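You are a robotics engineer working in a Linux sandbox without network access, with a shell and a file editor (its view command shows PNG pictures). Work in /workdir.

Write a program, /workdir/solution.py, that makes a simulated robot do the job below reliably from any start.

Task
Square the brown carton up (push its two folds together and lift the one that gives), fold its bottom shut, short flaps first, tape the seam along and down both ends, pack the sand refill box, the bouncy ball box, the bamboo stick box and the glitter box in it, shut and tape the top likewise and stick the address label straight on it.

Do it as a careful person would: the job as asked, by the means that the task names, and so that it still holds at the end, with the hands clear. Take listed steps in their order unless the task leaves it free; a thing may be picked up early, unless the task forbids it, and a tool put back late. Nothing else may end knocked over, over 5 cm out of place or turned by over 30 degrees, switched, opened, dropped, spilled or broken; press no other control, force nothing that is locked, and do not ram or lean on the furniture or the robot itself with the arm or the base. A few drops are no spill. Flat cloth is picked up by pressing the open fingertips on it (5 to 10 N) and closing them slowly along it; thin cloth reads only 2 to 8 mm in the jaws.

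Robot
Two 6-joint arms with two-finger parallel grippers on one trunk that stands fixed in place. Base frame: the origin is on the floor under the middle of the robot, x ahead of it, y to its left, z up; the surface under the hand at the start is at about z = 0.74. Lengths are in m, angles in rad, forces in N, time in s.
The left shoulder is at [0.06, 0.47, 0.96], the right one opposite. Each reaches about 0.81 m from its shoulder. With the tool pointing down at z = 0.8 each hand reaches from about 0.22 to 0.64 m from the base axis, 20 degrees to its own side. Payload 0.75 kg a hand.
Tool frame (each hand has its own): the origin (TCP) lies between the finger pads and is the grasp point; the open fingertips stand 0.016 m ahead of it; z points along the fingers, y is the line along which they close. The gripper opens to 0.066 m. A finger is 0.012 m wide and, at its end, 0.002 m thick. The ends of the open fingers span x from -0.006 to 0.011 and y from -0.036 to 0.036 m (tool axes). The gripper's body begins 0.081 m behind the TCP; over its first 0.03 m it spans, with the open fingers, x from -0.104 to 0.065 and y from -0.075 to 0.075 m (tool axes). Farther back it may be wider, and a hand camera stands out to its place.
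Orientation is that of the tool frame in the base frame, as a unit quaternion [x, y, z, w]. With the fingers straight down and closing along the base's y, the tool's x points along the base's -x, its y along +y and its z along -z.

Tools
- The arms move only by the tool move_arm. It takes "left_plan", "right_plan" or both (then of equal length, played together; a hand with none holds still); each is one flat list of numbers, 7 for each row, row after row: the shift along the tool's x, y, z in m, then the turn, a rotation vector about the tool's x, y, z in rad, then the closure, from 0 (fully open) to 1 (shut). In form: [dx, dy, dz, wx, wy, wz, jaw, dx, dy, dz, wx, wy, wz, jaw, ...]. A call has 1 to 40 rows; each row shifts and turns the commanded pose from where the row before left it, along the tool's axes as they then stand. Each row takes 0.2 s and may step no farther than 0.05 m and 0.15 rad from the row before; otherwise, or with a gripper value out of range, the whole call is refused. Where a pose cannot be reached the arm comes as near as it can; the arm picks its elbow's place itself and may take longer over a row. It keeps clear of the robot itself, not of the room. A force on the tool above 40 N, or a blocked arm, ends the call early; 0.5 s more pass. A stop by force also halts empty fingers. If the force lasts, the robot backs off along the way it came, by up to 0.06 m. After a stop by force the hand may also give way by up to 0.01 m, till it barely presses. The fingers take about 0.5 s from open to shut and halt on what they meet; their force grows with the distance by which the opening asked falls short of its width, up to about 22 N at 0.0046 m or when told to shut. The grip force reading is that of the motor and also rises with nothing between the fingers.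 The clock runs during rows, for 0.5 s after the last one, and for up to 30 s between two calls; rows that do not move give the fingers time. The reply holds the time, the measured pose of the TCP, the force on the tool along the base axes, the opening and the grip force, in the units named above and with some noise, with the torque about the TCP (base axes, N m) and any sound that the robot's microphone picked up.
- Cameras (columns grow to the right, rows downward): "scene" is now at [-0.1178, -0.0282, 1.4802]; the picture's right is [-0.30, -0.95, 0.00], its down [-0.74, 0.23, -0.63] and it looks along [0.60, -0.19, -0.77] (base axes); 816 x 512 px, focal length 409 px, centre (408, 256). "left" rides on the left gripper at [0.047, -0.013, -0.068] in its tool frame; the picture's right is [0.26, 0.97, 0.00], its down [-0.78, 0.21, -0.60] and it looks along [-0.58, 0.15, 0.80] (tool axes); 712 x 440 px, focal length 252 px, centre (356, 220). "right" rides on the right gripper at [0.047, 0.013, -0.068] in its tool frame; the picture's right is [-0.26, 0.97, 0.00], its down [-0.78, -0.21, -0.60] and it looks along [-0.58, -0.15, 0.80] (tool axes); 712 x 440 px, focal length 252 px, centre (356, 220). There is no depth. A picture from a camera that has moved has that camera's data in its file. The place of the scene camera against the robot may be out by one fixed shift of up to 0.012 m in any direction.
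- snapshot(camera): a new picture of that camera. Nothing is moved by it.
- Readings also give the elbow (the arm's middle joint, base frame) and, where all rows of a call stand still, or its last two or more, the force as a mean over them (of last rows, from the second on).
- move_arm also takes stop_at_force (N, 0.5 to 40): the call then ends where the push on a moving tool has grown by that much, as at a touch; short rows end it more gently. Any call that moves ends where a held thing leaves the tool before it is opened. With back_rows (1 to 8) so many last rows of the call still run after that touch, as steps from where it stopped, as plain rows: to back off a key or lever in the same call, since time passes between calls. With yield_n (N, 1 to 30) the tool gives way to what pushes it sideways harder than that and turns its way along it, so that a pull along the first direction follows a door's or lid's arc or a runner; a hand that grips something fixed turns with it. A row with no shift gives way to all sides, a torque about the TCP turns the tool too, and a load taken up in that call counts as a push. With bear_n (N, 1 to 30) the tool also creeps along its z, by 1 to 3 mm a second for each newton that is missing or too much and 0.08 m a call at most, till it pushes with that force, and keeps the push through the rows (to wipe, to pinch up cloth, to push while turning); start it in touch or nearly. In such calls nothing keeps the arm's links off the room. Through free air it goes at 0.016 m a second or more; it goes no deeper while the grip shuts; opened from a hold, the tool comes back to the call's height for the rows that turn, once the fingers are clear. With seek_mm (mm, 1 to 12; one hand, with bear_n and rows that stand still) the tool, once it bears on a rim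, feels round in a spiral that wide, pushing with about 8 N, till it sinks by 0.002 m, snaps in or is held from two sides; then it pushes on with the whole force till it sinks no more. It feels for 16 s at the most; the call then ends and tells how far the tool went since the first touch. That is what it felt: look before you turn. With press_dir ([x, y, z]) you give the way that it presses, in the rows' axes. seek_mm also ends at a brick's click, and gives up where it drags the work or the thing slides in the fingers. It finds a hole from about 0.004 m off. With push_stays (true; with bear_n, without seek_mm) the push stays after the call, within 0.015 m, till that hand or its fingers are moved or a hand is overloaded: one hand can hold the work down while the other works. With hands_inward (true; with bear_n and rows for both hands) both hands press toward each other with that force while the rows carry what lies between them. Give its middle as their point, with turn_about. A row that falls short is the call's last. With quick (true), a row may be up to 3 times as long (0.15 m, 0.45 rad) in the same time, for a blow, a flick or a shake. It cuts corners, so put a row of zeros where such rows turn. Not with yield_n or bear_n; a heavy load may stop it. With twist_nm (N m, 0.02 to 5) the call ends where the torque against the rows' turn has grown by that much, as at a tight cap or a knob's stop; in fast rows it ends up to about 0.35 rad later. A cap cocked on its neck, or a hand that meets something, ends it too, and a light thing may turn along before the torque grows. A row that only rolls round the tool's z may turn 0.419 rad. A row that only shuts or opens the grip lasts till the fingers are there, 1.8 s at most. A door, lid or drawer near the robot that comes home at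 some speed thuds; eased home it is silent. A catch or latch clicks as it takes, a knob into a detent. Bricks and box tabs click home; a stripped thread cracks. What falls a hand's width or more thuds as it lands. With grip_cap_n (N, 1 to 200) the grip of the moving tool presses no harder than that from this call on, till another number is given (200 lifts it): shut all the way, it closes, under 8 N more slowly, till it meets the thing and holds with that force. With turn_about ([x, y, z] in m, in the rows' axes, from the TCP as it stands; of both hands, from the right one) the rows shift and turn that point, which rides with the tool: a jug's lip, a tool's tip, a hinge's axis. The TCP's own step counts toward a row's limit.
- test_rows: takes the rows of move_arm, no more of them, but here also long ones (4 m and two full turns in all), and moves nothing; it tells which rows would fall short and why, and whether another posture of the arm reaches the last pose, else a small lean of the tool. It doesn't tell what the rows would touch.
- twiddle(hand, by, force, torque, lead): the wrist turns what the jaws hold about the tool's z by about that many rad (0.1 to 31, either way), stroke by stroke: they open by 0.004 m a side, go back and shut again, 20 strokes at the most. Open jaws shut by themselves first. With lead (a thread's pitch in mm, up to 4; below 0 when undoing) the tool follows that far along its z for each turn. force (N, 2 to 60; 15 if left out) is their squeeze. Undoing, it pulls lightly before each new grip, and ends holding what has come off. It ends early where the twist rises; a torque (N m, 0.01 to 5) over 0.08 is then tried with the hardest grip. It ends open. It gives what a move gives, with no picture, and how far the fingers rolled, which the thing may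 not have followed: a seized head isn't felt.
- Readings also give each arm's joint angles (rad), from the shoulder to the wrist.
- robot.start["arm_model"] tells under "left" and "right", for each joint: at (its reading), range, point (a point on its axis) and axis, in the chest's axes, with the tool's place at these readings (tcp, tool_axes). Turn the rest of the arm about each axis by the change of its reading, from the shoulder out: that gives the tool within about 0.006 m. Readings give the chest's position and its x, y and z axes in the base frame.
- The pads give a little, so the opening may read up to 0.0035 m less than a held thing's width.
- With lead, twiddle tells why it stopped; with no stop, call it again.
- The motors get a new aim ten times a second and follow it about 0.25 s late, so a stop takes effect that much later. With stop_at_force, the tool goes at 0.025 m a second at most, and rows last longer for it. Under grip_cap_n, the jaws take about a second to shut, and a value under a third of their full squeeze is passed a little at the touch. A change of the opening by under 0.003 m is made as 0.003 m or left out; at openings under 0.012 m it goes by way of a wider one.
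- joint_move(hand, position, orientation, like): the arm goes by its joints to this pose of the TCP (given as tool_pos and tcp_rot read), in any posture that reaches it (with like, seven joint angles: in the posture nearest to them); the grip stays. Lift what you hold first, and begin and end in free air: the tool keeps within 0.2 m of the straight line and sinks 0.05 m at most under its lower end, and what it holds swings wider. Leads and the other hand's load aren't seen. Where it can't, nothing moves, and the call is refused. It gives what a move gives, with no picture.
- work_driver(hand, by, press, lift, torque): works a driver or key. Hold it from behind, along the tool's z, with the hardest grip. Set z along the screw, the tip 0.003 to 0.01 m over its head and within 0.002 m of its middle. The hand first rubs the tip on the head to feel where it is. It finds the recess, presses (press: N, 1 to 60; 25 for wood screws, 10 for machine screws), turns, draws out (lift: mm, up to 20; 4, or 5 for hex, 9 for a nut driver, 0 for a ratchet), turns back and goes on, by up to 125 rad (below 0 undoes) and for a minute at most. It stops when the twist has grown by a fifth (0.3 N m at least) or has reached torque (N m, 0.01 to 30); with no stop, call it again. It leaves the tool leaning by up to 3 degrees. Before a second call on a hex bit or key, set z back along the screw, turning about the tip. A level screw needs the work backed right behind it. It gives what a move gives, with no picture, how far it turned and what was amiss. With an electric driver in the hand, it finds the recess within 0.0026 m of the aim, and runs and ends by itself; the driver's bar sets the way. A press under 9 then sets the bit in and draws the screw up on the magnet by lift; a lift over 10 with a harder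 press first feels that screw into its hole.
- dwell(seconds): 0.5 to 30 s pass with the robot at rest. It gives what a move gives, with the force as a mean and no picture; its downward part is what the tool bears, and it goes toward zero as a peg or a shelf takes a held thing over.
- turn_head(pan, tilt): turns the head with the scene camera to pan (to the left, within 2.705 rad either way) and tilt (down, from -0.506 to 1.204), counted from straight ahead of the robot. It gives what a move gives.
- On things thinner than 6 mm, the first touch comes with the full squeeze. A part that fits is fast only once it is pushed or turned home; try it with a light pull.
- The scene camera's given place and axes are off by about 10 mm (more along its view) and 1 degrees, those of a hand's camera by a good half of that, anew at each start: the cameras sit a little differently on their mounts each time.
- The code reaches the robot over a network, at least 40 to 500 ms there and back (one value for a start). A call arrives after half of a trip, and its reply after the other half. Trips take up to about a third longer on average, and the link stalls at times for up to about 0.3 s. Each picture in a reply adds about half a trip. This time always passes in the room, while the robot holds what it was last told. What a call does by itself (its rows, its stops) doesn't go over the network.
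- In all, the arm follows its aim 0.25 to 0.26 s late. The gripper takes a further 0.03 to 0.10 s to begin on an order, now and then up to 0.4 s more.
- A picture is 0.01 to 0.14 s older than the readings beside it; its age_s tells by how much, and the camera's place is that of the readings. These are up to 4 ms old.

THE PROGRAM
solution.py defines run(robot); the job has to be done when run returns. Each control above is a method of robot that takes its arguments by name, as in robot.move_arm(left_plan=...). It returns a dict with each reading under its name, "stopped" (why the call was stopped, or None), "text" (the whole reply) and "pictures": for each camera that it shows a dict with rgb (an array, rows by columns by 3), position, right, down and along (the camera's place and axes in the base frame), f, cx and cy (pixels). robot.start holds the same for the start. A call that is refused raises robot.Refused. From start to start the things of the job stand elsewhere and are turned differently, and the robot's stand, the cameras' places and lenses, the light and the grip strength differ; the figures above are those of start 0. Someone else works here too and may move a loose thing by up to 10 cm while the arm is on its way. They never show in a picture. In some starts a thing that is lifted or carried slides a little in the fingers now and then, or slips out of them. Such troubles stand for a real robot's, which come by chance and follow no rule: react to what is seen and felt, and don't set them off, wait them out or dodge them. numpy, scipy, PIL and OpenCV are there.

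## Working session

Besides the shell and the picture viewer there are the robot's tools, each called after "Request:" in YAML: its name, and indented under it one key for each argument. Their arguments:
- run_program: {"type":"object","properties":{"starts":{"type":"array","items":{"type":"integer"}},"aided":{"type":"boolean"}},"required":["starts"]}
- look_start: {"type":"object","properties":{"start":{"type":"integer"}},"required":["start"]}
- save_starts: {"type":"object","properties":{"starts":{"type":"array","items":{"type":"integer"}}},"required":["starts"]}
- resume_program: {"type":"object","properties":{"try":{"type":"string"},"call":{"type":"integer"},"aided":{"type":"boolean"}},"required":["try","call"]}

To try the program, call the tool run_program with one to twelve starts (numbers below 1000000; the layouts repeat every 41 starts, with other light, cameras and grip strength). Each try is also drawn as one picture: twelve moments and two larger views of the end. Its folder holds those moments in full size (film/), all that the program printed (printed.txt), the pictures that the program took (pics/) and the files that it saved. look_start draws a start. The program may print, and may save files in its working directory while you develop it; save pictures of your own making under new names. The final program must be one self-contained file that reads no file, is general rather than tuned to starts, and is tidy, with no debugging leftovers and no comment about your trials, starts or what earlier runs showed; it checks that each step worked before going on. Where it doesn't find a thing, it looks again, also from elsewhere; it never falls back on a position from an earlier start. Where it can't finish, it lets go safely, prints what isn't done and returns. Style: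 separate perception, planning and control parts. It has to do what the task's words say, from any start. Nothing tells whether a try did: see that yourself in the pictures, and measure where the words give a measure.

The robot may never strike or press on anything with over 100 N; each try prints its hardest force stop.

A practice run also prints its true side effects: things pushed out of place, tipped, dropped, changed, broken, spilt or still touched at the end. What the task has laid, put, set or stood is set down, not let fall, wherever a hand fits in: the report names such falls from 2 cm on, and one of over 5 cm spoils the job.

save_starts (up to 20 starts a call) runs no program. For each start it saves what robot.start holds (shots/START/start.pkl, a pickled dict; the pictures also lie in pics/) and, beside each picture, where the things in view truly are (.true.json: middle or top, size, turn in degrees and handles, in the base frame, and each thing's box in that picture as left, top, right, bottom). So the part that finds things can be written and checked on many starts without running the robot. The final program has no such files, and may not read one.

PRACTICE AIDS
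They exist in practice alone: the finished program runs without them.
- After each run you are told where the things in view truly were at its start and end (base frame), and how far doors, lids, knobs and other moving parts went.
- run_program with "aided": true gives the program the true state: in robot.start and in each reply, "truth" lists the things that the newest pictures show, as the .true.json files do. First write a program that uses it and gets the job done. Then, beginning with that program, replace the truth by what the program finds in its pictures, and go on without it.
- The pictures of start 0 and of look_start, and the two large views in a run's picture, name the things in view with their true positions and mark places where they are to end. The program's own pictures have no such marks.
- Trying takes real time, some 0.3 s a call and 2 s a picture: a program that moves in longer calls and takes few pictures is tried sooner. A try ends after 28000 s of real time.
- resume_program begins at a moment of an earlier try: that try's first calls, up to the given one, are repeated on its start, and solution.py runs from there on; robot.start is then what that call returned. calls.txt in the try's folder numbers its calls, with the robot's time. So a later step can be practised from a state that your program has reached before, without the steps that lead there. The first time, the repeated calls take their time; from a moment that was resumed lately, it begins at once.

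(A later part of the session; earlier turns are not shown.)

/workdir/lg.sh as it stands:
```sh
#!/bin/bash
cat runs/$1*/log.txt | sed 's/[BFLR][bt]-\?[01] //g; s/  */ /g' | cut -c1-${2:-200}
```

Request:
resume_program:
  try: "024_start12"
  call: 68
  aided: true

```text
start 12: the program ran to its end; ended at 178 s after 36 calls; force stops 1, the hardest at 40 N; side effects: order carton front bottom is still touched; picture: runs/025_start12/film.png
truly, at the start (base frame, m): brown carton middle [0.448, -0.09, 0.742], turned -90.0 degrees; sand refill box middle [0.334, 0.169, 0.758], turned -137.0 degrees; brown carton inside top [0.403, -0.09, 0.813], turned -90.0 degrees; bouncy ball box middle [0.451, 0.213, 0.757], turned 78.0 degrees; bamboo stick box middle [0.372, 0.082, 0.755], turned -92.0 degrees; glitter box middle [0.512, 0.047, 0.756], turned 73.0 degrees; address label middle [0.608, 0.13, 0.815], turned -90.0 degrees; brown carton back wall middle [0.448, -0.23, 0.751], turned to 178.0 degrees (shut 90.0, open 0.0); brown carton back bottom flap middle [0.362, -0.23, 0.751], turned to 0.0 degrees (shut 90.0, open 0.0); brown carton back top flap middle [0.534, -0.23, 0.751], turned to 0.0 degrees (shut 90.0, open 0.0); brown carton front bottom flap middle [0.362, -0.09, 0.742], turned to 0.0 degrees (shut 90.0, open 0.0); brown carton left wall middle [0.448, -0.06, 0.748], turned to 2.0 degrees (shut 90.0, open 0.0); brown carton left bottom flap middle [0.366, -0.06, 0.748], turned to 0.0 degrees (shut 90.0, open 0.0); brown carton front top flap middle [0.534, -0.09, 0.742], turned to 0.0 degrees (shut 90.0, open 0.0); brown carton left top flap middle [0.53, -0.06, 0.748], turned to 0.0 degrees (shut 90.0, open 0.0); red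 tape gun middle [0.472, -0.453, 0.769], turned 5.0 degrees
truly, at the end (base frame, m): brown carton middle [0.369, -0.188, 0.868], turned -7.0 degrees; sand refill box middle [0.334, 0.169, 0.758], turned -137.0 degrees; brown carton inside top [0.379, -0.114, 0.908], turned -7.0 degrees; bouncy ball box middle [0.451, 0.214, 0.757], turned 78.0 degrees; bamboo stick box middle [0.366, 0.094, 0.755], turned -86.0 degrees; glitter box middle [0.528, 0.179, 0.756], turned 87.0 degrees; address label middle [0.608, 0.13, 0.815], turned -90.0 degrees; brown carton front bottom flap middle [0.37, -0.181, 0.954], turned to 1.5 degrees (shut 90.0, open 0.0); brown carton back bottom flap middle [0.481, -0.094, 0.947], turned to 1.4 degrees (shut 90.0, open 0.0); brown carton right bottom flap middle [0.526, -0.153, 0.947], turned to -0.4 degrees (shut 90.0, open 0.0); brown carton left bottom flap middle [0.325, -0.123, 0.947], turned to -0.6 degrees (shut 90.0, open 0.0); brown carton back wall middle [0.48, -0.099, 0.861], turned to 134.7 degrees (shut 90.0, open 0.0); brown carton right wall middle [0.525, -0.158, 0.865], turned to 45.3 degrees (shut 90.0, open 0.0); brown carton left wall middle [0.325, -0.129, 0.865], turned to 45.3 degrees (shut 90.0, open 0.0); brown carton front top flap middle [0.369, -0.195, 0.782], turned to -1.3 degrees (shut 90.0, open 0.0); brown carton back top flap middle [0.48, -0.105, 0.775], turned to 0.1 degrees (shut 90.0, open 0.0)
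truly, parts that move: brown carton back wall turns from 90 (shut) to 0 (open) degrees: 178 at the start, 45 to 178 on the way, 134.7 at the end; brown carton back bottom flap turns from 90 (shut) to 0 (open) degrees: 0 at the start, -1 to 1.5 on the way, 1.4 at the end; brown carton back top flap turns from 90 (shut) to 0 (open) degrees: 0 at the start, -12.1 to 0.3 on the way, 0.1 at the end; brown carton front bottom flap turns from 90 (shut) to 0 (open) degrees: 0 at the start, -0.8 to 1.7 on the way, 1.5 at the end; brown carton left wall turns from 90 (shut) to 0 (open) degrees: 2 at the start, 2 to 84.6 on the way, 45.3 at the end; brown carton left bottom flap turns from 90 (shut) to 0 (open) degrees: 0 at the start, -0.6 to 2.1 on the way, -0.6 at the end; brown carton front top flap turns from 90 (shut) to 0 (open) degrees: 0 at the start, -1.5 to 1.3 on the way, -1.3 at the end; brown carton left top flap turns from 90 (shut) to 0 (open) degrees: 0 at the start, 0 to 4.7 on the way, 3.6 at the end
```

```bash
cd /workdir && ./lg.sh 025_start12 160; cat src/xlib.py
```

```text
resume at 90.9 90.9
t91 carton [ 418 -113 861] x [-0. -0. -1.] y [-0.63 0.77 0. ] th 75 Lt5 n 10 err 1
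t113 carton [ 417 -112 861] x [-0. 0. -1.] y [-0.99 0.15 0. ] th 36 Lb2 Lt4 Rb2 n 10 err 1
 l[377 -62 932]F[-7 14 2] r[ 457 -166 934]F[19 7 2]
t115 carton [ 420 -110 861] x [ 0. 0.01 -1. ] y [-0.99 0.14 0. ] th 27 Lb2 Lt4 Rb2 n 10 err 1
 l[383 -69 910]F[ 5 -9 13] r[ 455 -154 908]F[10 3 25]
t115 carton [ 420 -110 861] x [ 0. 0.01 -1. ] y [-0.99 0.14 -0. ] th 27 Lb2 Lt4 Rb2 n 10 err 1
t122 carton [ 420 -117 861] x [ 0. 0. -1.] y [-0.99 0.14 -0. ] th 56 Lt4 n 10 err 1
t137 carton [ 425 -116 861] x [-0. 0. -1.] y [-1. -0.05 0. ] th 36 Fb2 n 10 err 1
 l[418 -67 949]F[-2 5 2] r[ 424 -166 951]F[-7 -5 1]
t139 carton [ 422 -114 862] x [ 0. -0. -1.] y [-0.98 -0.19 -0. ] th 15 Fb2 Ft-2 n 10 err 1
 l[414 -89 914]F[-5 6 3] r[ 428 -142 916]F[3 0 4]
t139 carton [ 422 -114 862] x [ 0. -0. -1.] y [-0.98 -0.19 -0. ] th 15 Fb2 Ft-2 n 10 err 1
t142 carton [ 423 -106 861] x [ 0. -0. -1.] y [-1. 0.06 -0. ] th 49 n 10 err 1
t145 carton [ 421 -115 861] x [ 0. -0. -1.] y [-0.98 -0.21 0. ] th 14 Bb2 Fb2 Ft-2 n 10 err 1
t167 carton [ 425 -142 865] x [-0.01 -0.07 -1. ] y [-0.99 0.13 0. ] th 45 Fb2 n 11 err 1
t167 carton [ 425 -144 865] x [-0.01 -0.07 -1. ] y [-0.99 0.13 -0. ] th 45 Fb2 n 11 err 1
import time, json, pickle, signal, os, threading
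np.set_printoptions(precision=3, suppress=True, linewidth=200)
WATCH=500
import builtins
def print(*a,**k):
    if 'MOCK' in os.environ: builtins.print(*a,**k)
    else:
        with open('log.txt','a') as f: builtins.print(*a,**k,file=f)
def watchdog(seconds):
    def bark(*a): raise SystemError('watchdog')
    signal.signal(signal.SIGALRM,bark); signal.alarm(int(seconds))
    t=threading.Timer(seconds+30,lambda:os._exit(3)); t.daemon=True; t.start()
OFF12={'left':vec(16,-1,-12,-50,15,25)/1000,'right':vec(-14,0,-7,31,20,4)/1000}
OFFS={12:OFF12,21:{'left':vec(11,-9,5,-67,-28,-71)/1000,'right':vec(8,-13,26,13,-66,30)/1000},24:{'left':vec(-9,8,-17,41,20,-82)/1000,'right':vec(-13,-4,1,24,4,24)/1000}}
def which(robot):
    p=robot.start['left_tool_pos']; return min({12:[0.332,0.1246,1.0051],21:[0.3764,0.183,0.9949],24:[0.3148,0.1625,1.0773]}.items(),key=lambda kv:np.linalg.norm(vec(*kv[1])-p))[0]
def down(yaw): return rot_z(yaw)@axes(-EZ,EY)
SH={'brown carton':'C','left':'L','right':'R','front':'F','back':'B',' bottom flap':'b',' top flap':'t',' wall':'w',' ':''}
def short(n):
    for k,v in SH.items(): n=n.replace(k,v)
    return n
class X(Rig):
    def __init__(s,robot,off=OFF12):
        watchdog(WATCH); Rig.__init__(s,robot); s.v=False; s.truth=robot.start.get('truth'); s.n=0
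        for h in HANDS: s.set_offset(h,off[h])
        s.seen={t['name']:t for c in ('scene','left','right') for t in json.load(open(f'/workdir/shots/12/pics/000_{c}.true.json'))['things']}; s.seen.update({t['name']:t for t in s.truth or []})
    saved={}
    def _call(s,rows,options):
        r=Rig._call(s,rows,options); s.saved[s.reading['t']]=pickle.dumps({h:dict(a.__dict__) for h,a in s.arms.items()})
        pickle.dump(s.saved,open('arms.pkl','wb'))
        if s.v or r:
            out='t%.1f'%s.reading['t']
            for h in rows[0]:
                T=s.pose(h); out+=' %s %s e%s F%s op%.0f'%(h[0],np.round(T[:3,3]*1000).astype(int),np.round((T[:3,3]-s.aim(h)[:3,3])*1000).astype(int),np.round(s.force(h)).astype(int),s.opening(h)*1000)
            print(' '.join(out.split()),(r or '')[:110],*[f'{k}:{v}' for k,v in s.reading.items() if not k.startswith(('left','right','chest','head','t','pic','stopped'))])
        return r
    def load(s,f):
        D=pickle.load(open('/workdir/runs/'+f+'/arms.pkl','rb')); t=s.reading['t']
        k=min(D,key=lambda x:abs(x-t+0.2)); print('resume at',t,k); s.saved.update({x:v for x,v in D.items() if x<=k})
        for h,d in pickle.loads(D[k]).items(): s.arms[h].__dict__.update(d)
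        if 'MOCK' in os.environ:
            for h in HANDS: s.robot.T[h]=s.arms[h].command; s.robot.q[h]=s.arms[h].aim-s.arms[h].offset
            s.reading=s.robot.move_arm(**{h+'_plan':[0]*6+[s.arms[h].jaw] for h in HANDS})
    def snap(s,c='scene'):
        o=s.robot.snapshot(camera=c); s.truth=o.get('truth')
        s.seen.update({t['name']:t for t in s.truth or []}); return o['pictures'][c]
    def thing(s,n): return s.seen.get(n)
    def state(s,c='scene',also=()):
        s.snap(c); out='  > '
        for t in sorted(s.truth or [],key=lambda t:t['name']):
            n=t['name']
            if 'now' in t: out+='%s%.0f '%(short(n)[1:],t['now'])
            elif n=='brown carton' or any(k in n for k in also): out+='%s%s y%s t%s '%(short(n),t.get('centre'),t.get('yaw'),t.get('tilt'))
        print('t%.0f'%s.reading['t'],out,*[h[0]+str(np.round(s.pose(h)[:3,3]*1000).astype(int))+'F'+str(np.round(s.force(h)).astype(int)) for h in HANDS])
def movebox(a,name,to,yaw2,h='left'):
    t=a.thing(name); c=np.array(t['centre']); yaw=wrap(rad(t['yaw']+90),np.pi)
    u=unit((c-SHOULDER[h])*[1,1,0]); R=turn(np.cross(u,EZ)*rad(18))@down(yaw); a.set_jaw(h,1)
    a.swing(**{h:pose(c+[0,0,0.12],R)}); a.go(**{h:pose(c+[0,0,0.045],R)}); a.settle(h)
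    a.go(**{h:pose(c+[0,0,0.005],R)}); a.grip(**{h:0}); z=c[2]+0.005; R2=rot_z(yaw2-yaw)@R
    a.play(**{h:a.line(h,pose(c+[0,0,0.08],R),pose([*to,z+0.08],R2),pose([*to,z+0.002],R2))})
    a.grip(**{h:1}); a.go(**{h:pose([*to,z+0.12],R2)})
def lean(t,side): return axes([0,side*np.sin(rad(t)),-np.cos(rad(t))],[0,1,0])
ROLLER=vec(0.235,-0.0335,0)
def gunframe(a):
    g=a.thing('red tape gun'); return pose(g['handles'][0],rot_z(rad(g['yaw'])))
def gungrasp(t=40,along=0.035): return pose([along,0,-0.006],axes([np.sin(rad(t)),0,-np.cos(rad(t))],[0,1,0]))
def takegun(a,H):
    T=gunframe(a)@H
    a.set_jaw('right',1); a.swing(right=shifted(T,[0,0,0.1])); a.go(right=shifted(T,[0,0,0.04])); a.settle('right')
    a.go(right=T); a.settle('right'); a.grip(right=0); a.go(right=shifted(T,[0,0,0.08]),shift=0.02); return T
def gunat(p,s,pitch,up=EZ):
    s=unit(s); c,n=np.cos(rad(pitch)),np.sin(rad(pitch)); x=-up*c-s*n; y=-s*c+up*n
    R=np.column_stack([x,y,np.cross(x,y)]); return pose(np.asarray(p,float)-R@ROLLER,R)
def gunerr(a,H):
    g=a.thing('red tape gun'); G=a.pose('right')@inv(H)
    return 'gun centre err',np.round(G[:3,:3].T@(g['centre']-apply(G,[0.0938,0.0169,0]))*1000),'handle',np.round(G[:3,:3].T@(g['handles'][0]-G[:3,3])*1000),'roller',np.round(apply(G,ROLLER)*1000)
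CAM={'left':pose([0.047,-0.013,-0.068],np.array([[0.26,0.97,0],[-0.78,0.21,-0.6],[-0.58,0.15,0.8]]).T),'right':pose([0.047,0.013,-0.068],np.array([[-0.26,0.97,0],[-0.78,-0.21,-0.6],[-0.58,-0.15,0.8]]).T)}
for h in CAM: CAM[h][:3,:3]=turn(turn_of(CAM[h][:3,:3]))
def opened(a): return a.thing('brown carton left wall')['now']>4 or a.thing('brown carton back wall')['now']<176
def gun_up(a,T):
    q=a.arms['right'].aim.copy(); q[1:3]=-0.1,2.0; q[4]=0.6; a.jump('right',q)
    a.play(right=a.sweep('right',[p for p in postures('right',T) if p[4]>0][0]))
TH=0.0035
def part_centres(th,fl):
    """centres in the frame at the front wall's middle: x to top flaps, y to left fold, z inward"""
    c,s=np.cos(th),np.sin(th); e=vec(0,-c,s); n=vec(0,s,c); A=vec(0,0.1,TH/2); D=vec(0,-0.1,TH/2)
    W={'front':(vec(0,0,0),EZ,0.0505),'left':(A+0.07*e+n*TH/2,-n,0.047),'right':(D+0.07*e-n*TH/2,n,0.047),'back':(0.14*e+vec(0,0,TH),-EZ,0.0505)}
    out={}
    for w,(p,inward,h) in W.items():
        out['brown carton'+('' if w=='front' else f' {w} wall')]=p
        for end,sg in(('top',1),('bottom',-1)):
            k=f'brown carton {w} {end} flap'; f=rad(fl.get(k,0)); out[k]=p+sg*EX*(h+0.035*np.cos(f))+inward*0.035*np.sin(f)
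    return out
def carton(a,cams=('scene',)):
    """body frame (middle of the tube; x to top, y to left wall, z to back wall) and opening angle from the truth"""
    D={}
    for c in cams: a.snap(c); D.update({t['name']:t for t in a.truth if t['name'].startswith('brown carton') and 'inside' not in t['name']})
    th=[t['now'] if 'back' not in k else 180-t['now'] for k,t in D.items() if k.endswith('wall')]; th=rad(th[0]) if th else a.theta
    a.theta=th; fl={k:t['now'] for k,t in D.items() if 'flap' in k}; M=part_centres(th,fl)
    P=np.array([M[k] for k in D]); Q=np.array([D[k]['centre'] for k in D]); R=Rotation.align_vectors(Q-Q.mean(0),P-P.mean(0))[0].as_matrix()
    F=pose(Q.mean(0)-R@P.mean(0),R); err=np.abs(apply(F,P)-Q).max()
    B=F@pose([0,-0.07*np.cos(th),TH/2+0.07*np.sin(th)])
    print('t%.0f'%a.reading['t'],'carton',np.round(B[:3,3]*1000).astype(int),'x',np.round(R[:,0],2),'y',np.round(R[:,1],2),'th %.0f'%deg(th),' '.join('%s%.0f'%(short(k)[1:],v) for k,v in sorted(fl.items()) if abs(v)>1),'n',len(D),'err %.0f'%(err*1000))
    return B,th
def ground(B,th):
    p=apply(B,[0,0.07*np.cos(th),-0.07*np.sin(th)]); return pose([p[0],p[1],0.74],rot_z(np.arctan2(-B[0,1],B[1,1])))
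def at(p,R,point=(0,0,TIP)): return pose(np.asarray(p,float)-R@point,R)
def leanx(t,side): return axes([0,side*np.sin(rad(t)),-np.cos(rad(t))],[-side,0,0])
def pointing(d,tilt,x=None,y=None):
    """tool leaning by tilt toward the horizontal direction d; camera (+x) or closing direction given"""
    z=-EZ*np.cos(rad(tilt))-unit(d)*np.sin(rad(tilt)); return axes(z,np.cross(z,x) if y is None else y)
def hands(a): print('   ',*[h[0]+str(np.round(apply(a.pose(h),[0,0,TIP])*1000).astype(int))+'F'+str(np.round(a.force(h)).astype(int)) for h in HANDS])
NEAR,FAR=vec(-0.006,0,TIP),vec(0.006,0,TIP)
def squeeze(a,C,dz=0.0):
    a.set_jaw('left',1); a.set_jaw('right',1)
    def L(y,z,t=17): return C@at([0,y+0.012*np.cos(rad(17)),z],leanx(t,-1),FAR)
    def R(y,z): return C@at([0,y,z],leanx(17,1),NEAR)
    def where(h): return apply(inv(C)@a.pose(h),NEAR)
    a.swing(left=L(0.11,0.06),right=R(-0.255,0.06)); a.go(left=L(0.106,0.012),right=R(-0.25,0.016)); a.settle('left','right')
    a.go(left=L(0.106,-0.006),right=R(-0.25,-0.003),shift=0.006); zl,zr=where('left')[2]-0.0035,where('right')[2]+0.005+dz; yl=0.106
    a.go(left=L(yl,zl-0.002),right=R(-0.25,zr)); a.settle('right',within=0.001)
    a.go(left=L(yl-0.008,zl-0.002),right=R(-0.214,zr),shift=0.008); yr=-0.214
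    for k in range(5):
        if max(np.linalg.norm(a.force(h)) for h in HANDS)>28: break
        yr+=0.006; a.go(left=L(yl-0.008-0.002*k,zl-0.002),right=R(yr,zr))
    pl,pr=where('left'),where('right'); span=np.linalg.norm(pl-pr); over=yr-pr[1]; print('over',over,pl,pr); hands(a)
    def fold(th,part): return R(pr[1]+0.14*(1-np.cos(rad(th)))+part*over,zr+0.14*(np.sin(rad(th))-0.035))
    for k in ((4,1),(8,1),(14,0.95),(22,0.85),(30,0.7)):
        a.go(right=fold(*k),shift=0.004)
        if DEBUG: carton(a); hands(a)
    now=np.linalg.norm(where('left')-where('right')); print('span %.1f -> %.1f'%(span*1000,now*1000)); hands(a)
    if now>span-0.005:
        a.play(right=a.line('right',fold(15,0),fold(3,0),R(-0.26,0.012))); a.go(left=L(pl[1]+0.015,0.02)); return False
    pl=where('left')
    def top(th,out=0): return R(pl[1]-0.194-0.14*np.cos(rad(th))-out,zr+0.14*(np.sin(rad(th))-0.035)-0.012*np.clip((th-35)/35,0,1))
    for th in (48,60,70,78): a.go(left=L(pl[1]-0.004,zl-0.003,17+23*(th-30)/50),right=top(th,-0.004),shift=0.012)
    carton(a); a.play(right=a.line('right',top(60,0.01),top(45,0.025))); a.go(left=L(pl[1]+0.025,0.03,35)); return True
DEBUG=True
def overbend(a,C,th,to=120):
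    d=unit([-0.94,0.34,0]); RL=pointing(d,43,x=d); a.set_jaw('left',0); a.set_jaw('right',1)
    def L(x,z): return C@at([x,0.02,z],RL)
    def R(t,out=0,up=0): return C@at([0,-0.1035-0.14*np.cos(t)-out,0.0035+0.14*np.sin(t)-0.014+up],leanx(17,1),NEAR)
    a.prepare(blocks(a,C@pose([0,-0.07*np.cos(th),0.07*np.sin(th)]),th),left=[L(-0.15,0.04),L(-0.108,0.018),L(-0.108,-0.005)],right=[R(th,0.025),R(rad(125))]); a.go(left=L(-0.108,0.018))
    a.go(left=L(-0.108,-0.005),shift=0.008); hands(a)
    for k in range(3):
        a.play(right=a.line('right',*[R(t,-0.008) for t in np.linspace(th,rad(to),9)],shift=0.015)); carton(a); hands(a)
        a.play(right=a.line('right',R(rad(100)),R(rad(85),0.01),R(rad(70),0.02))); B,th=carton(a)
        if th>rad(87.5): break
        to+=min(12,0.7*(90-deg(th)))
    a.play(left=a.line('left',L(-0.11,0.02),L(-0.15,0.04)),right=a.line('right',R(rad(70),0.03))); return carton(a)
def blocks(a,B=None,th=np.pi/2,ends=(0.1205,0.1205)):
    out=[PLATFORM,block(np.eye(4),(0.2,-1,0),(1,1,0.74)),block(np.eye(4),(0.70,-0.45,0),(1.2,0.1,1.2))]
    out+=[block(pose([0.634,0.13,0.74]),(-0.085,-0.06,0),(0.06,0.06,0.08))]
    for n,t in a.seen.items():
        if n.endswith(' box'): out.append(block(pose(t['centre'],rot_z(rad(t['yaw']))),(-0.025,-0.04,-0.02),(0.025,0.04,0.02)))
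    if a.arms['right'].load is None: out.append(block(gunframe(a),(-0.06,-0.045,-0.03),(0.25,0.08,0.03)))
    if B is not None: w,h=0.1035+0.07*abs(np.cos(th)),0.07*np.sin(th)+0.0035; out.append(block(B,(-ends[0],-w,-h),(ends[1],w,h)))
    return out
def clamp(B,side,d,beta,out,flip=1):
    """open fingers on an end wall"""
    z=-side*EY*np.cos(rad(beta))-d*np.sin(rad(beta)); return B@at([0,side*(0.1035+out+0.006*abs(np.sin(rad(beta)))),0],axes(z,flip*np.cross(-side*EY,-d)))
def carry(a,B,frames,d,betas,ends=(0.1205,0.1205)):
    a.set_jaw('left',1); a.set_jaw('right',1); S={'left':1,'right':-1}; grab={'left':-0.005,'right':-0.014}
    F=[B]+frames; way=[(T,(i+(k+1)/len(W))) for i,(P,Q) in enumerate(zip(F,F[1:])) for W in [steps(P,Q,0.02,0.08)] for k,T in enumerate(W)]
    def hold(h,T,s,out): return clamp(T,S[h],d,np.interp(s,[1,len(frames)-1],betas[h]),out)
    run={h:[hold(h,T,s,grab[h]) for T,s in way] for h in S}
    a.prepare(blocks(a,B,ends=ends),**{h:[hold(h,B,0,0.03)]+run[h]+[hold(h,F[-1],9,0.035)] for h in S})
    a.go(**{h:hold(h,B,0,0.012) for h in S}); a.settle(*HANDS)
    a.go(**{h:hold(h,B,0,grab[h]) for h in S},shift=0.006); hands(a)
    a.play(**{h:a.solve(h,run[h]) for h in S}); hands(a); carton(a)
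    a.go(**{h:hold(h,F[-1],9,0.012) for h in S},shift=0.008); a.go(**{h:hold(h,F[-1],9,0.035) for h in S})
def rim(B):
    """frame on the upper rim of a standing carton: x along the seam toward the left, z up"""
    u=B[:3,1]*np.sign(B[1,1]); return pose(B[:3,3]+EZ*0.0505,rot_z(np.arctan2(u[1],u[0])))
def arc(out,half,drop,f,r,off=0.008):
    f=rad(f); return out*(half-r*np.sin(f)+off*np.cos(f))+EZ*(-drop+r*np.cos(f)+off*np.sin(f))
def shortflaps(a,B,th,to=132,hold=4,ends=(0.1205,0.1205)):
    S=rim(B); a.set_jaw('left',0); a.set_jaw('right',0); sd={'left':1,'right':-1}
    def P(h,f,r=0.042,off=0.008): o=sd[h]*EX; return S@at(arc(o,0.1,0.0035,f,r,off),pointing(o,35,x=-o))
    way={h:[P(h,-25),P(h,0)]+[P(h,f) for f in np.linspace(10,to,12)] for h in sd}
    a.prepare(blocks(a,B,th,ends),**way); a.settle(*HANDS)
    a.play(**{h:a.line(h,*way[h][1:8],shift=0.01) for h in sd}); carton(a); hands(a)
    a.play(**{h:a.line(h,*way[h][8:],shift=0.01) for h in sd}); carton(a); hands(a)
    a.robot.dwell(seconds=hold); carton(a)
    a.play(**{h:a.line(h,*[P(h,f) for f in (110,85,60,30,0,-20)],shift=0.02) for h in sd}); return carton(a)
def longflaps(a,B,th,hold=4):
    S=rim(B); a.set_jaw('left',0); a.set_jaw('right',0); sd={'left':-1,'right':1}; w=vec(0.1,1,0)
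    def P(h,f,r=0.045,off=0.009): o=sd[h]*EY; return at(apply(S,arc(o,0.07,0,f,r,off)-sd[h]*0.012*EX),pointing(-sd[h]*w,42,x=sd[h]*w))
    way={h:[P(h,-30),P(h,0)]+[P(h,f) for f in np.linspace(10,94,9)] for h in sd}
    a.prepare(blocks(a,B,th),**way); a.settle(*HANDS)
    a.play(**{h:a.line(h,*way[h][1:6],shift=0.01) for h in sd}); carton(a); hands(a)
    a.play(**{h:a.line(h,*way[h][6:],shift=0.01) for h in sd}); carton(a); hands(a)
    for t in hold:
        a.robot.dwell(seconds=t); carton(a)
        a.play(**{h:a.line(h,*[P(h,f) for f in (70,45,20,0)],shift=0.02) for h in sd}); carton(a)
        if t!=hold[-1]: a.play(**{h:a.line(h,*way[h][3:],shift=0.015) for h in sd})
    a.robot.dwell(seconds=10); return carton(a)
```

View /workdir/runs/025_start12/film.png

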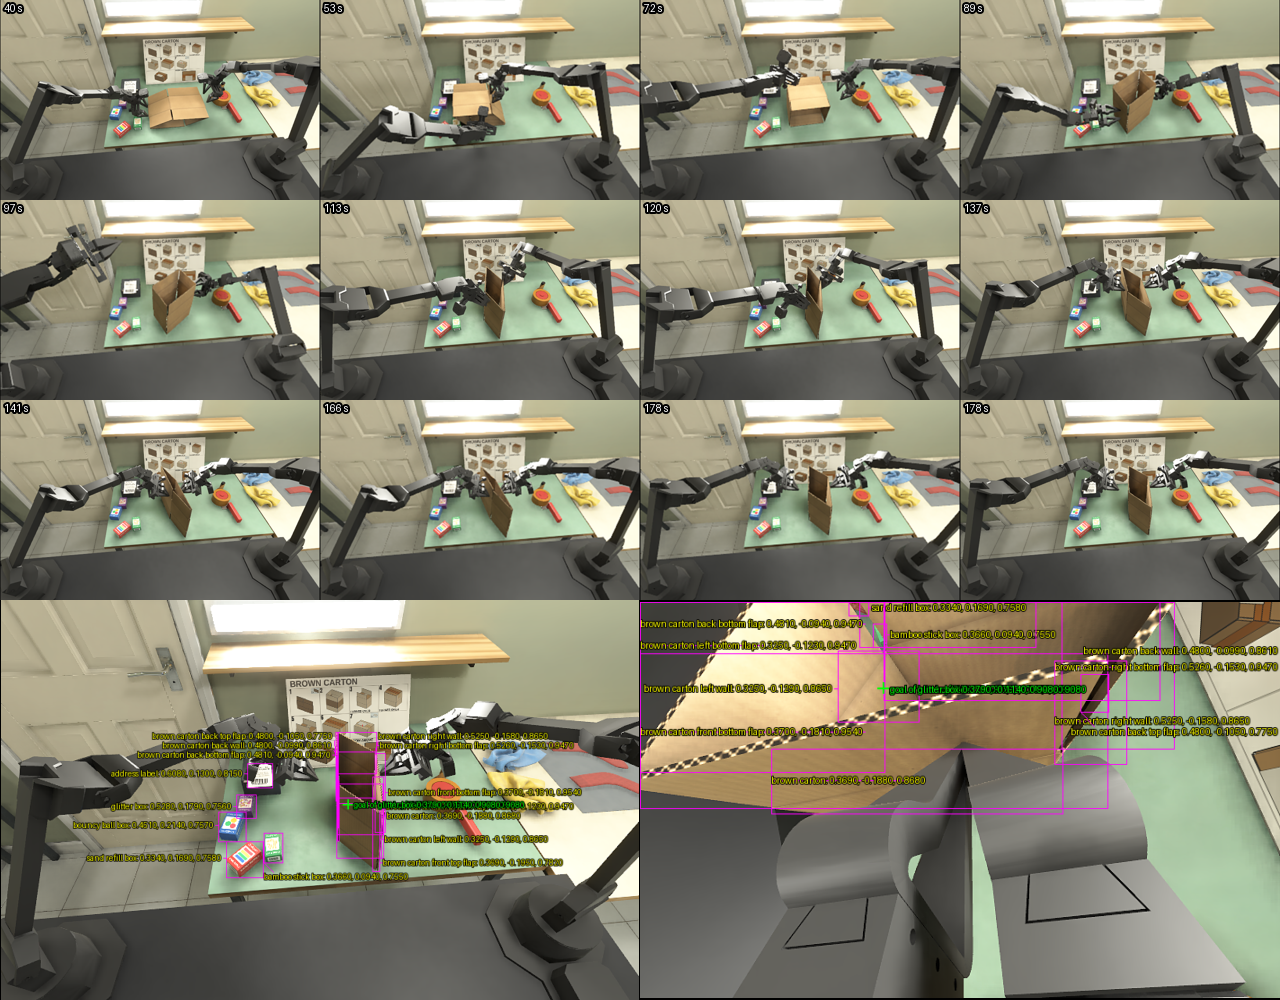

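```bash
cd /workdir && cat src/ctl.py && cat src/plan.py && cat mock.py
```

```text
# ----------------------------------------------------------------- control

HANDS = ("left", "right")
ROW_SHIFT, ROW_TURN, ROWS_PER_CALL = 0.048, 0.145, 40
JAW_SPAN = 0.066
TIP = 0.016


class Trouble(Exception):
    """A step cannot be done as planned."""


def read_pose(reading, hand):
    return pose(reading[hand + "_tool_pos"], Rotation.from_quat(reading[hand + "_tcp_rot"]).as_matrix())


def steps(A, B, shift=0.03, angle=0.12):
    """Poses on the straight way from A to B, A left out."""
    d, a = gap(A, B)
    n = int(max(1, np.ceil(d / shift), np.ceil(a / angle)))
    return [blend(A, B, (i + 1) / n) for i in range(n)]


class Arm:
    """One arm: its calibration, and the lead that its commands need to make up for joint friction."""

    def __init__(self, hand, reading):
        self.hand = hand
        self.offset = np.zeros(6)
        self.command = read_pose(reading, hand)
        self.aim = joints_of(reading, hand)
        self.side = np.zeros(6)
        self.bias = np.zeros(6)
        self.load = None
        self.jaw = 0.0 if reading[hand + "_opening"] > 0.06 else 1.0

    def lag(self, q, side):
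        """Reading minus command of each joint when it has last moved to the given side."""
        T, elbow, wrist, _ = chain(self.hand, q)
        out = rot_z(q[0])[:, 0]
        moment = 9.81 * out @ (0.775 * elbow + 1.125 * wrist + 0.07 * T[:3, 2] - 1.9 * SHOULDER[self.hand])
        rising = vec(-3.5, -18 + 1.2 * moment, -10, -1, 0, -4)
        falling = vec(2.5, 4.3 * moment - 1, 4.5, 7, 9, 3.5)
        return 0.0005 * ((1 + side) * rising + (1 - side) * falling) + self.bias

    def lead(self, q):
        """The pose to command so that the joints truly come to q."""
        self.side = np.clip(self.side + (q - self.aim) / 0.002, -1, 1)
        self.aim = q
        return forward(self.hand, q - self.offset - self.lag(q, self.side))


class Rig:
    """Both arms, moved by true poses in the base frame."""

    def __init__(self, robot):
        self.robot = robot
        self.reading = robot.start if "left_tool_pos" in robot.start else robot.dwell(seconds=0.5)
        self.arms = {h: Arm(h, self.reading) for h in HANDS}

    def joints(self, hand):
        return joints_of(self.reading, hand) + self.arms[hand].offset

    def pose(self, hand):
        """Where the tool truly is."""
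        q = joints_of(self.reading, hand)
        return read_pose(self.reading, hand) @ inv(forward(hand, q)) @ forward(hand, self.joints(hand))

    def aim(self, hand):
        """Where the tool was last sent."""
        return forward(hand, self.arms[hand].aim)

    def force(self, hand):
        return np.array(self.reading[hand + "_force"])

    def opening(self, hand):
        return self.reading[hand + "_opening"]

    def set_offset(self, hand, offset):
        arm = self.arms[hand]
        arm.aim, arm.offset = arm.aim + offset - arm.offset, np.array(offset)

    def solve(self, hand, poses, start=None):
        """Joint angles along a run of poses."""
        q, out = self.arms[hand].aim if start is None else start, []
        for T in poses:
            q = inverse(hand, T, q, margin=0.0)
            if q is None:
                raise Trouble(f"the {hand} hand cannot reach {np.round(T[:3, 3], 2)}")
            out.append(q)
        return out

    def line(self, hand, *poses, shift=0.03, angle=0.12):
        """Joint angles along straight lines through the poses."""
        ends = [self.aim(hand), *poses]
        return self.solve(hand, [T for A, B in zip(ends, ends[1:]) for T in steps(A, B, shift, angle)])

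    def sweep(self, hand, *targets, start=None):
        """Joint angles along straight lines in joint space through the targets (poses or joint angles)."""
        q, out = self.arms[hand].aim if start is None else start, []
        for target in targets:
            goal = target if np.ndim(target) == 1 else self.solve(hand, [target], q)[0]
            if np.abs(goal - q).max() < 1e-4 and out:
                continue
            fine = [forward(hand, q + (goal - q) * s) for s in np.linspace(0, 1, 13)]
            widest = np.max([gap(A, B) for A, B in zip(fine, fine[1:])], axis=0) * 12
            n = int(np.ceil(max(widest[0] / 0.042, widest[1] / 0.135, np.abs(goal - q).max() / 0.2, 1)))
            out += [q + (goal - q) * (i + 1) / n for i in range(n)]
            q = goal
        return out

    def play(self, left=None, right=None, **options):
        """Run joint paths, both together. Returns why the run was stopped, or None."""
        paths = {h: list(p) for h, p in zip(HANDS, (left, right)) if p is not None}
        n = max(map(len, paths.values()))
        last, rows = {h: self.arms[h].command for h in paths}, []
        for i in range(n):
            goal = {h: self.arms[h].lead(p[min(i, len(p) - 1)]) for h, p in paths.items()}
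            parts = max(len(steps(last[h], goal[h], ROW_SHIFT, ROW_TURN)) for h in paths)
            rows += [{h: blend(last[h], goal[h], (k + 1) / parts) for h in paths} for k in range(parts)]
            last = goal
        for i in range(0, len(rows), ROWS_PER_CALL):
            stopped = self._call(rows[i:i + ROWS_PER_CALL], options)
            if stopped:
                return stopped
        return None

    def _call(self, rows, options):
        plans, began = {}, {h: self.arms[h].command for h in rows[0]}
        for hand in began:
            arm, plan = self.arms[hand], []
            for row in rows:
                step = inv(arm.command) @ row[hand]
                plan += [*step[:3, 3], *turn_of(step[:3, :3]), arm.jaw]
                arm.command = row[hand]
            plans[hand + "_plan"] = [float(v) for v in plan]
        self.reading = self.robot.move_arm(**plans, **options)
        stopped = self.reading["stopped"]
        behind = np.max([gap(read_pose(self.reading, h), self.arms[h].command) for h in began], axis=0)
        if not stopped and (behind[0] > 0.07 or behind[1] > 0.25):
            stopped = "the arm fell short"
        if stopped:
            for hand in began:
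                self._resume(hand, [began[hand]] + [row[hand] for row in rows], "row's line" in stopped)
        return stopped

    def _resume(self, hand, way, on_the_way):
        """Take up the command where a stop has left it."""
        arm, at = self.arms[hand], read_pose(self.reading, hand)
        arm.command = at
        if on_the_way:
            fine = [blend(A, B, s) for A, B in zip(way, way[1:]) for s in np.linspace(0, 1, 11)]
            arm.command = min(fine, key=lambda T: np.dot(gap(T, at), (1, 0.05)))
        arm.aim, arm.side = self.joints(hand), np.zeros(6)

    def go(self, left=None, right=None, shift=0.03, angle=0.12, **options):
        """Move in straight lines; both hands arrive together."""
        goals = {h: T for h, T in zip(HANDS, (left, right)) if T is not None}
        n = max(len(steps(self.aim(h), T, shift, angle)) for h, T in goals.items())
        paths = {h: self.solve(h, [blend(self.aim(h), T, (i + 1) / n) for i in range(n)]) for h, T in goals.items()}
        return self.play(**paths, **options)

    def swing(self, left=None, right=None):
        return self.play(**{h: self.sweep(h, T) for h, T in zip(HANDS, (left, right)) if T is not None})

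    def travel(self, blocks, left=None, right=None):
        """Take the arms to the given joint angles by ways that keep clear of the obstacles and of each other."""
        goals = {h: q for h, q in zip(HANDS, (left, right)) if q is not None}
        now, failure = {h: self.arms[h].aim for h in HANDS}, None
        for order in (list(goals), list(goals)[::-1]):
            stand, ways = dict(now), {}
            try:
                for hand in order:
                    other = HANDS[hand == "left"]
                    ways[hand] = free_way(hand, now[hand], goals[hand], blocks,
                                          arm_balls(other, stand[other], self.arms[other].load), self.arms[hand].load)
                    stand[hand] = goals[hand]
                break
            except Trouble as why:
                ways, failure = None, why
        if ways is None:
            raise failure
        if len(ways) == 2 and all(now[h][4] * goals[h][4] > 0 for h in HANDS):
            paths = {h: self.sweep(h, *ways[h][1:]) for h in HANDS}
            together = [[arm_balls(h, paths[h][min(i, len(paths[h]) - 1)], self.arms[h].load) for h in HANDS]
                        for i in range(max(map(len, paths.values())))]
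            if min(separation(*pair) for pair in together) > min(0.03, separation(*together[-1]) - 0.005):
                return self._unhindered(self.play(**paths))
        for hand, corners in ways.items():
            if corners[0][4] * corners[-1][4] < 0:
                self._unhindered(self.play(**{hand: self.sweep(hand, *corners[1:3])}))
                self.jump(hand, corners[3])
                corners = corners[3:]
            self._unhindered(self.play(**{hand: self.sweep(hand, *corners[1:])}))

    @staticmethod
    def _unhindered(stopped):
        if stopped:
            raise Trouble("an arm was stopped on its way")

    def prepare(self, blocks, left=None, right=None):
        """Travel to the first of each hand's poses, in a posture from which it can follow the others."""
        goals = {}
        for hand, poses in zip(HANDS, (left, right)):
            if poses is not None:
                goals[hand] = best_start(hand, poses, self.arms[hand].aim)[1]
                if goals[hand] is None:
                    raise Trouble(f"the {hand} hand cannot work at {np.round(poses[0][:3, 3], 2)}")
        self.travel(blocks, **goals)

    def jump(self, hand, q):
        """Let the robot take the arm by its joints to q, also into another posture."""
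        arm = self.arms[hand]
        before, T = (arm.aim, arm.side), arm.lead(q)
        like = np.insert((q - arm.offset) * JOINT_SIGN[hand], 2, 0.0)
        try:
            self.reading = self.robot.joint_move(hand=hand, position=T[:3, 3].tolist(), like=like.tolist(),
                                                 orientation=Rotation.from_matrix(T[:3, :3]).as_quat().tolist())
        except self.robot.Refused as why:
            arm.aim, arm.side = before
            raise Trouble(f"the {hand} arm cannot change its posture: {why}")
        arm.command = T

    def settle(self, *hands, within=0.0015, tries=2):
        """In free air, bring the hands onto their aims and learn what the joints lag."""
        for _ in range(tries):
            paths = {}
            for hand in hands:
                arm, q = self.arms[hand], self.joints(hand)
                if np.dot(gap(self.pose(hand), self.aim(hand)), (1, 0.05)) > within:
                    miss = arm.aim - q
                    arm.bias = np.clip(arm.bias - 0.7 * miss * (np.abs(arm.side) > 0.9), -0.012, 0.012)
                    arm.side = np.where(np.abs(miss) > 0.0015, np.sign(miss), arm.side)
                    paths[hand] = [arm.aim]
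            if not paths:
                return
            self.play(**paths)

    def grip(self, left=None, right=None, **options):
        """Set the fingers' opening in m and wait for them."""
        paths = {}
        for hand, width in zip(HANDS, (left, right)):
            if width is not None:
                self.set_jaw(hand, width)
                paths[hand] = [self.arms[hand].aim] * 2
        return self.play(**paths, **options)

    def set_jaw(self, hand, width):
        """Set the fingers' opening in m for the next move."""
        self.arms[hand].jaw = float(np.clip(1 - width / JAW_SPAN, 0, 1))


def tip_at(p, R):
    """Tool pose that has the fingertips at p."""
    return pose(np.asarray(p, float) - TIP * R[:, 2], R)


# ---------------------------------------------------------- motion planning

HAND_BALLS = np.array(
    [[0, s * y, z, r] for s in (1, -1) for y, z, r in ((0.033, 0.012, 0.005), (0.04, -0.03, 0.018), (0.055, -0.10, 0.024))]
    + [[0, 0, 0.012, 0.005], [0, 0, -0.105, 0.03], [0, 0, -0.15, 0.036], [0, 0, -0.2, 0.045],
       [0.05, 0, -0.08, 0.018], [-0.05, 0, -0.105, 0.022], [-0.082, 0, -0.11, 0.028]])
SINGULAR = 0.22


def block(frame, low, high):
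    """A box-shaped obstacle, given by two corners in a frame."""
    low, high = np.array(low, float), np.array(high, float)
    return inv(frame @ pose((low + high) / 2)), (high - low) / 2


PLATFORM = block(np.eye(4), (-0.5, -0.7, 0), (0.195, 0.7, 0.835))


def arm_balls(hand, q, load=None):
    """Balls (x, y, z, radius) that cover hand, forearm and what the hand holds."""
    T, elbow, wrist, _ = chain(hand, q)
    own = HAND_BALLS if load is None else np.vstack([HAND_BALLS, load])
    forearm = [[*(wrist + (elbow - wrist) * s), 0.04] for s in (0.25, 0.5, 0.75, 1)]
    return np.vstack([np.column_stack([apply(T, own[:, :3]), own[:, 3]]), forearm])


def clearance(balls, blocks):
    """The least distance between balls and obstacles."""
    least = np.inf
    for into, half in blocks:
        out = np.abs(apply(into, balls[:, :3])) - half
        distance = np.linalg.norm(np.maximum(out, 0), axis=1) + np.minimum(out.max(axis=1), 0)
        least = min(least, (distance - balls[:, 3]).min())
    return least


def separation(a, b):
    return (np.linalg.norm(a[:, None, :3] - b[None, :, :3], axis=2) - a[:, None, 3] - b[None, :, 3]).min()


def ease(q):
    """How far (rad) a posture keeps from the joints' ends, the stretched elbow and the straight wrist."""
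    return min((q - JOINT_LOW).min(), (JOINT_HIGH - q).min(), abs(q[4]) - SINGULAR + 0.05, (q[2] - 0.33) / 2)


def follow(hand, poses, q):
    """Joint angles along straight lines through the poses, beginning at q; None if the arm cannot follow."""
    way = [q]
    for T in (T for A, B in zip(poses, poses[1:]) for T in steps(A, B)):
        q = inverse(hand, T, way[-1])
        if q is None or np.abs(q - way[-1]).max() > 0.7 or q[4] * way[-1][4] < 0:
            return None
        way.append(q)
    return way


def best_start(hand, poses, near):
    """Merit and first joint angles of the best posture for a run of poses; (-inf, None) if there is none."""
    best = (-np.inf, None)
    for q in postures(hand, poses[0]):
        way = follow(hand, poses, q)
        if way is not None and min(map(ease, way)) > 0:
            merit = min(min(map(ease, way)), 0.25) - 0.01 * np.abs(q - near).sum() - 0.03 * (q[4] * near[4] < 0)
            best = max(best, (merit, q), key=lambda b: b[0])
    return best


def between(corners, step=0.07):
    """Joint angles along straight lines in joint space."""
    return [corners[0]] + [a + (b - a) * s for a, b in zip(corners, corners[1:])
                           for s in np.linspace(0, 1, 2 + int(np.abs(b - a).max() / step))[1:]]


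def free_way(hand, start, goal, blocks, other, load=None, wanted=0.025):
    """Corners of a joint path that keeps clear of the obstacles and of the other arm's balls."""
    def room(q):
        balls = arm_balls(hand, q, load)
        return min(clearance(balls, blocks), separation(balls, other) - 0.01)

    def raised(q, by):
        return np.clip(q + by * vec(0, -1, 0.25, 0, 0, 0), JOINT_LOW + 0.05, JOINT_HIGH - 0.05)

    def risen(q, by):
        way = follow(hand, [forward(hand, q), shifted(forward(hand, q), by * EZ)], q)
        return way[-1] if way and ease(way[-1]) > 0 else raised(q, 2.2 * by)

    ends = room(start), room(goal)
    lifts = sorted(((a, b, c) for a in (0, 0.06, 0.14) for b in (0, 0.06, 0.14) for c in (0, 0.3, 0.7)),
                   key=lambda k: k[0] + k[1] + 0.4 * k[2])
    best = (-np.inf, None)
    for a, b, c in lifts:
        first, last = risen(start, a), risen(goal, b)
        middle = [raised((first + last) / 2, c)]
        if start[4] * goal[4] < 0:
            middle = [np.r_[middle[0][:4], (SINGULAR + 0.05) * np.sign(q[4]), middle[0][5]] for q in (start, goal)]
        corners = [start, first, *middle, last, goal]
        way = np.array(between(corners))
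        moved = [np.abs(way - q).max(axis=1) for q in (start, goal)]
        needed = np.minimum(wanted, np.minimum(ends[0] + 0.04 * moved[0], ends[1] + 0.04 * moved[1]) - 0.004)
        spare = min(room(q) - n for q, n in zip(way, needed))
        best = max(best, (spare, corners), key=lambda k: k[0])
        if spare >= 0:
            break
    if best[0] < -0.025:
        raise Trouble(f"there is no free way for the {hand} arm")
    return best[1]
"""kinematic dry run: python3 mock.py START"""
import os,sys,pickle,json,numpy as np,importlib
from scipy.spatial.transform import Rotation
os.environ['MOCK']='1'
import solution as S
class Mock:
    class Refused(Exception): pass
    def __init__(s,n):
        s.start=pickle.load(open(f'shots/{n}/start.pkl','rb'))
        D={}
        for c in('scene','left','right'):
            for t in json.load(open(f'shots/{n}/pics/000_{c}.true.json'))['things']: D[t['name']]=t
        s.start['truth']=list(D.values()); s.t=float(os.environ.get('T0',0)); s.start['t']=s.t; s.o=dict(s.start); s.n=0
        s.T={h:S.pose(s.o[h+'_tool_pos'],Rotation.from_quat(s.o[h+'_tcp_rot']).as_matrix()) for h in('left','right')}
        s.q={h:S.joints_of(s.o,h) for h in s.T}
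    def move_arm(s,**kw):
        s.n+=1
        for h in s.T:
            if h+'_plan' not in kw: continue
            rows=np.array(kw[h+'_plan']).reshape(-1,7); assert 1<=len(rows)<=40
            for i,r in enumerate(rows):
                assert np.linalg.norm(r[:3])<=0.05 and np.linalg.norm(r[3:6])<=0.15,r
                s.T[h]=s.T[h]@S.pose(r[:3],S.turn(r[3:6]))
                q=S.inverse(h,s.T[h],s.q[h],0.0)
                if q is None: print('!! UNREACHABLE',h,'call',s.n,'row',i,s.T[h][:3,3].round(3),s.T[h][:3,2].round(2))
                else:
                    if np.abs(q-s.q[h]).max()>0.6: print('!! JUMP',h,'call',s.n,'row',i,s.q[h].round(2),q.round(2))
                    s.q[h]=q
            s.o[h+'_tool_pos']=list(s.T[h][:3,3]); s.o[h+'_tcp_rot']=list(Rotation.from_matrix(s.T[h][:3,:3]).as_quat())
            s.o[h+'_joint angles']=list(np.insert(s.q[h]*S.JOINT_SIGN[h],2,0)); s.o[h+'_opening']=round(0.066*(1-rows[-1,6]),3)
        s.t+=0.6+0.2*len(rows); s.o['t']=s.t
        return dict(s.o)
    def joint_move(s,hand,position,orientation,like):
        s.T[hand]=S.pose(position,Rotation.from_quat(orientation).as_matrix()); s.q[hand]=np.delete(like,2)*S.JOINT_SIGN[hand]; s.t+=2
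        return s.move_arm(**{hand+'_plan':[0]*6+[1-s.o[hand+'_opening']/0.066]})
    def snapshot(s,camera): return dict(s.o,truth=s.start['truth'])
    def __getattr__(s,k): return lambda **kw: dict(s.o)
if __name__=='__main__':
    import io,contextlib
    m=Mock(int(sys.argv[1])); b=io.StringIO()
    try:
        with contextlib.redirect_stdout(b): S.run(m)
    finally:
        L=b.getvalue().splitlines()
        print('\n'.join(L if len(sys.argv)>2 else [l for l in L if l.startswith('!!') or l.startswith('#')][:20])); print('mock t',round(m.t),'calls',m.n)
```

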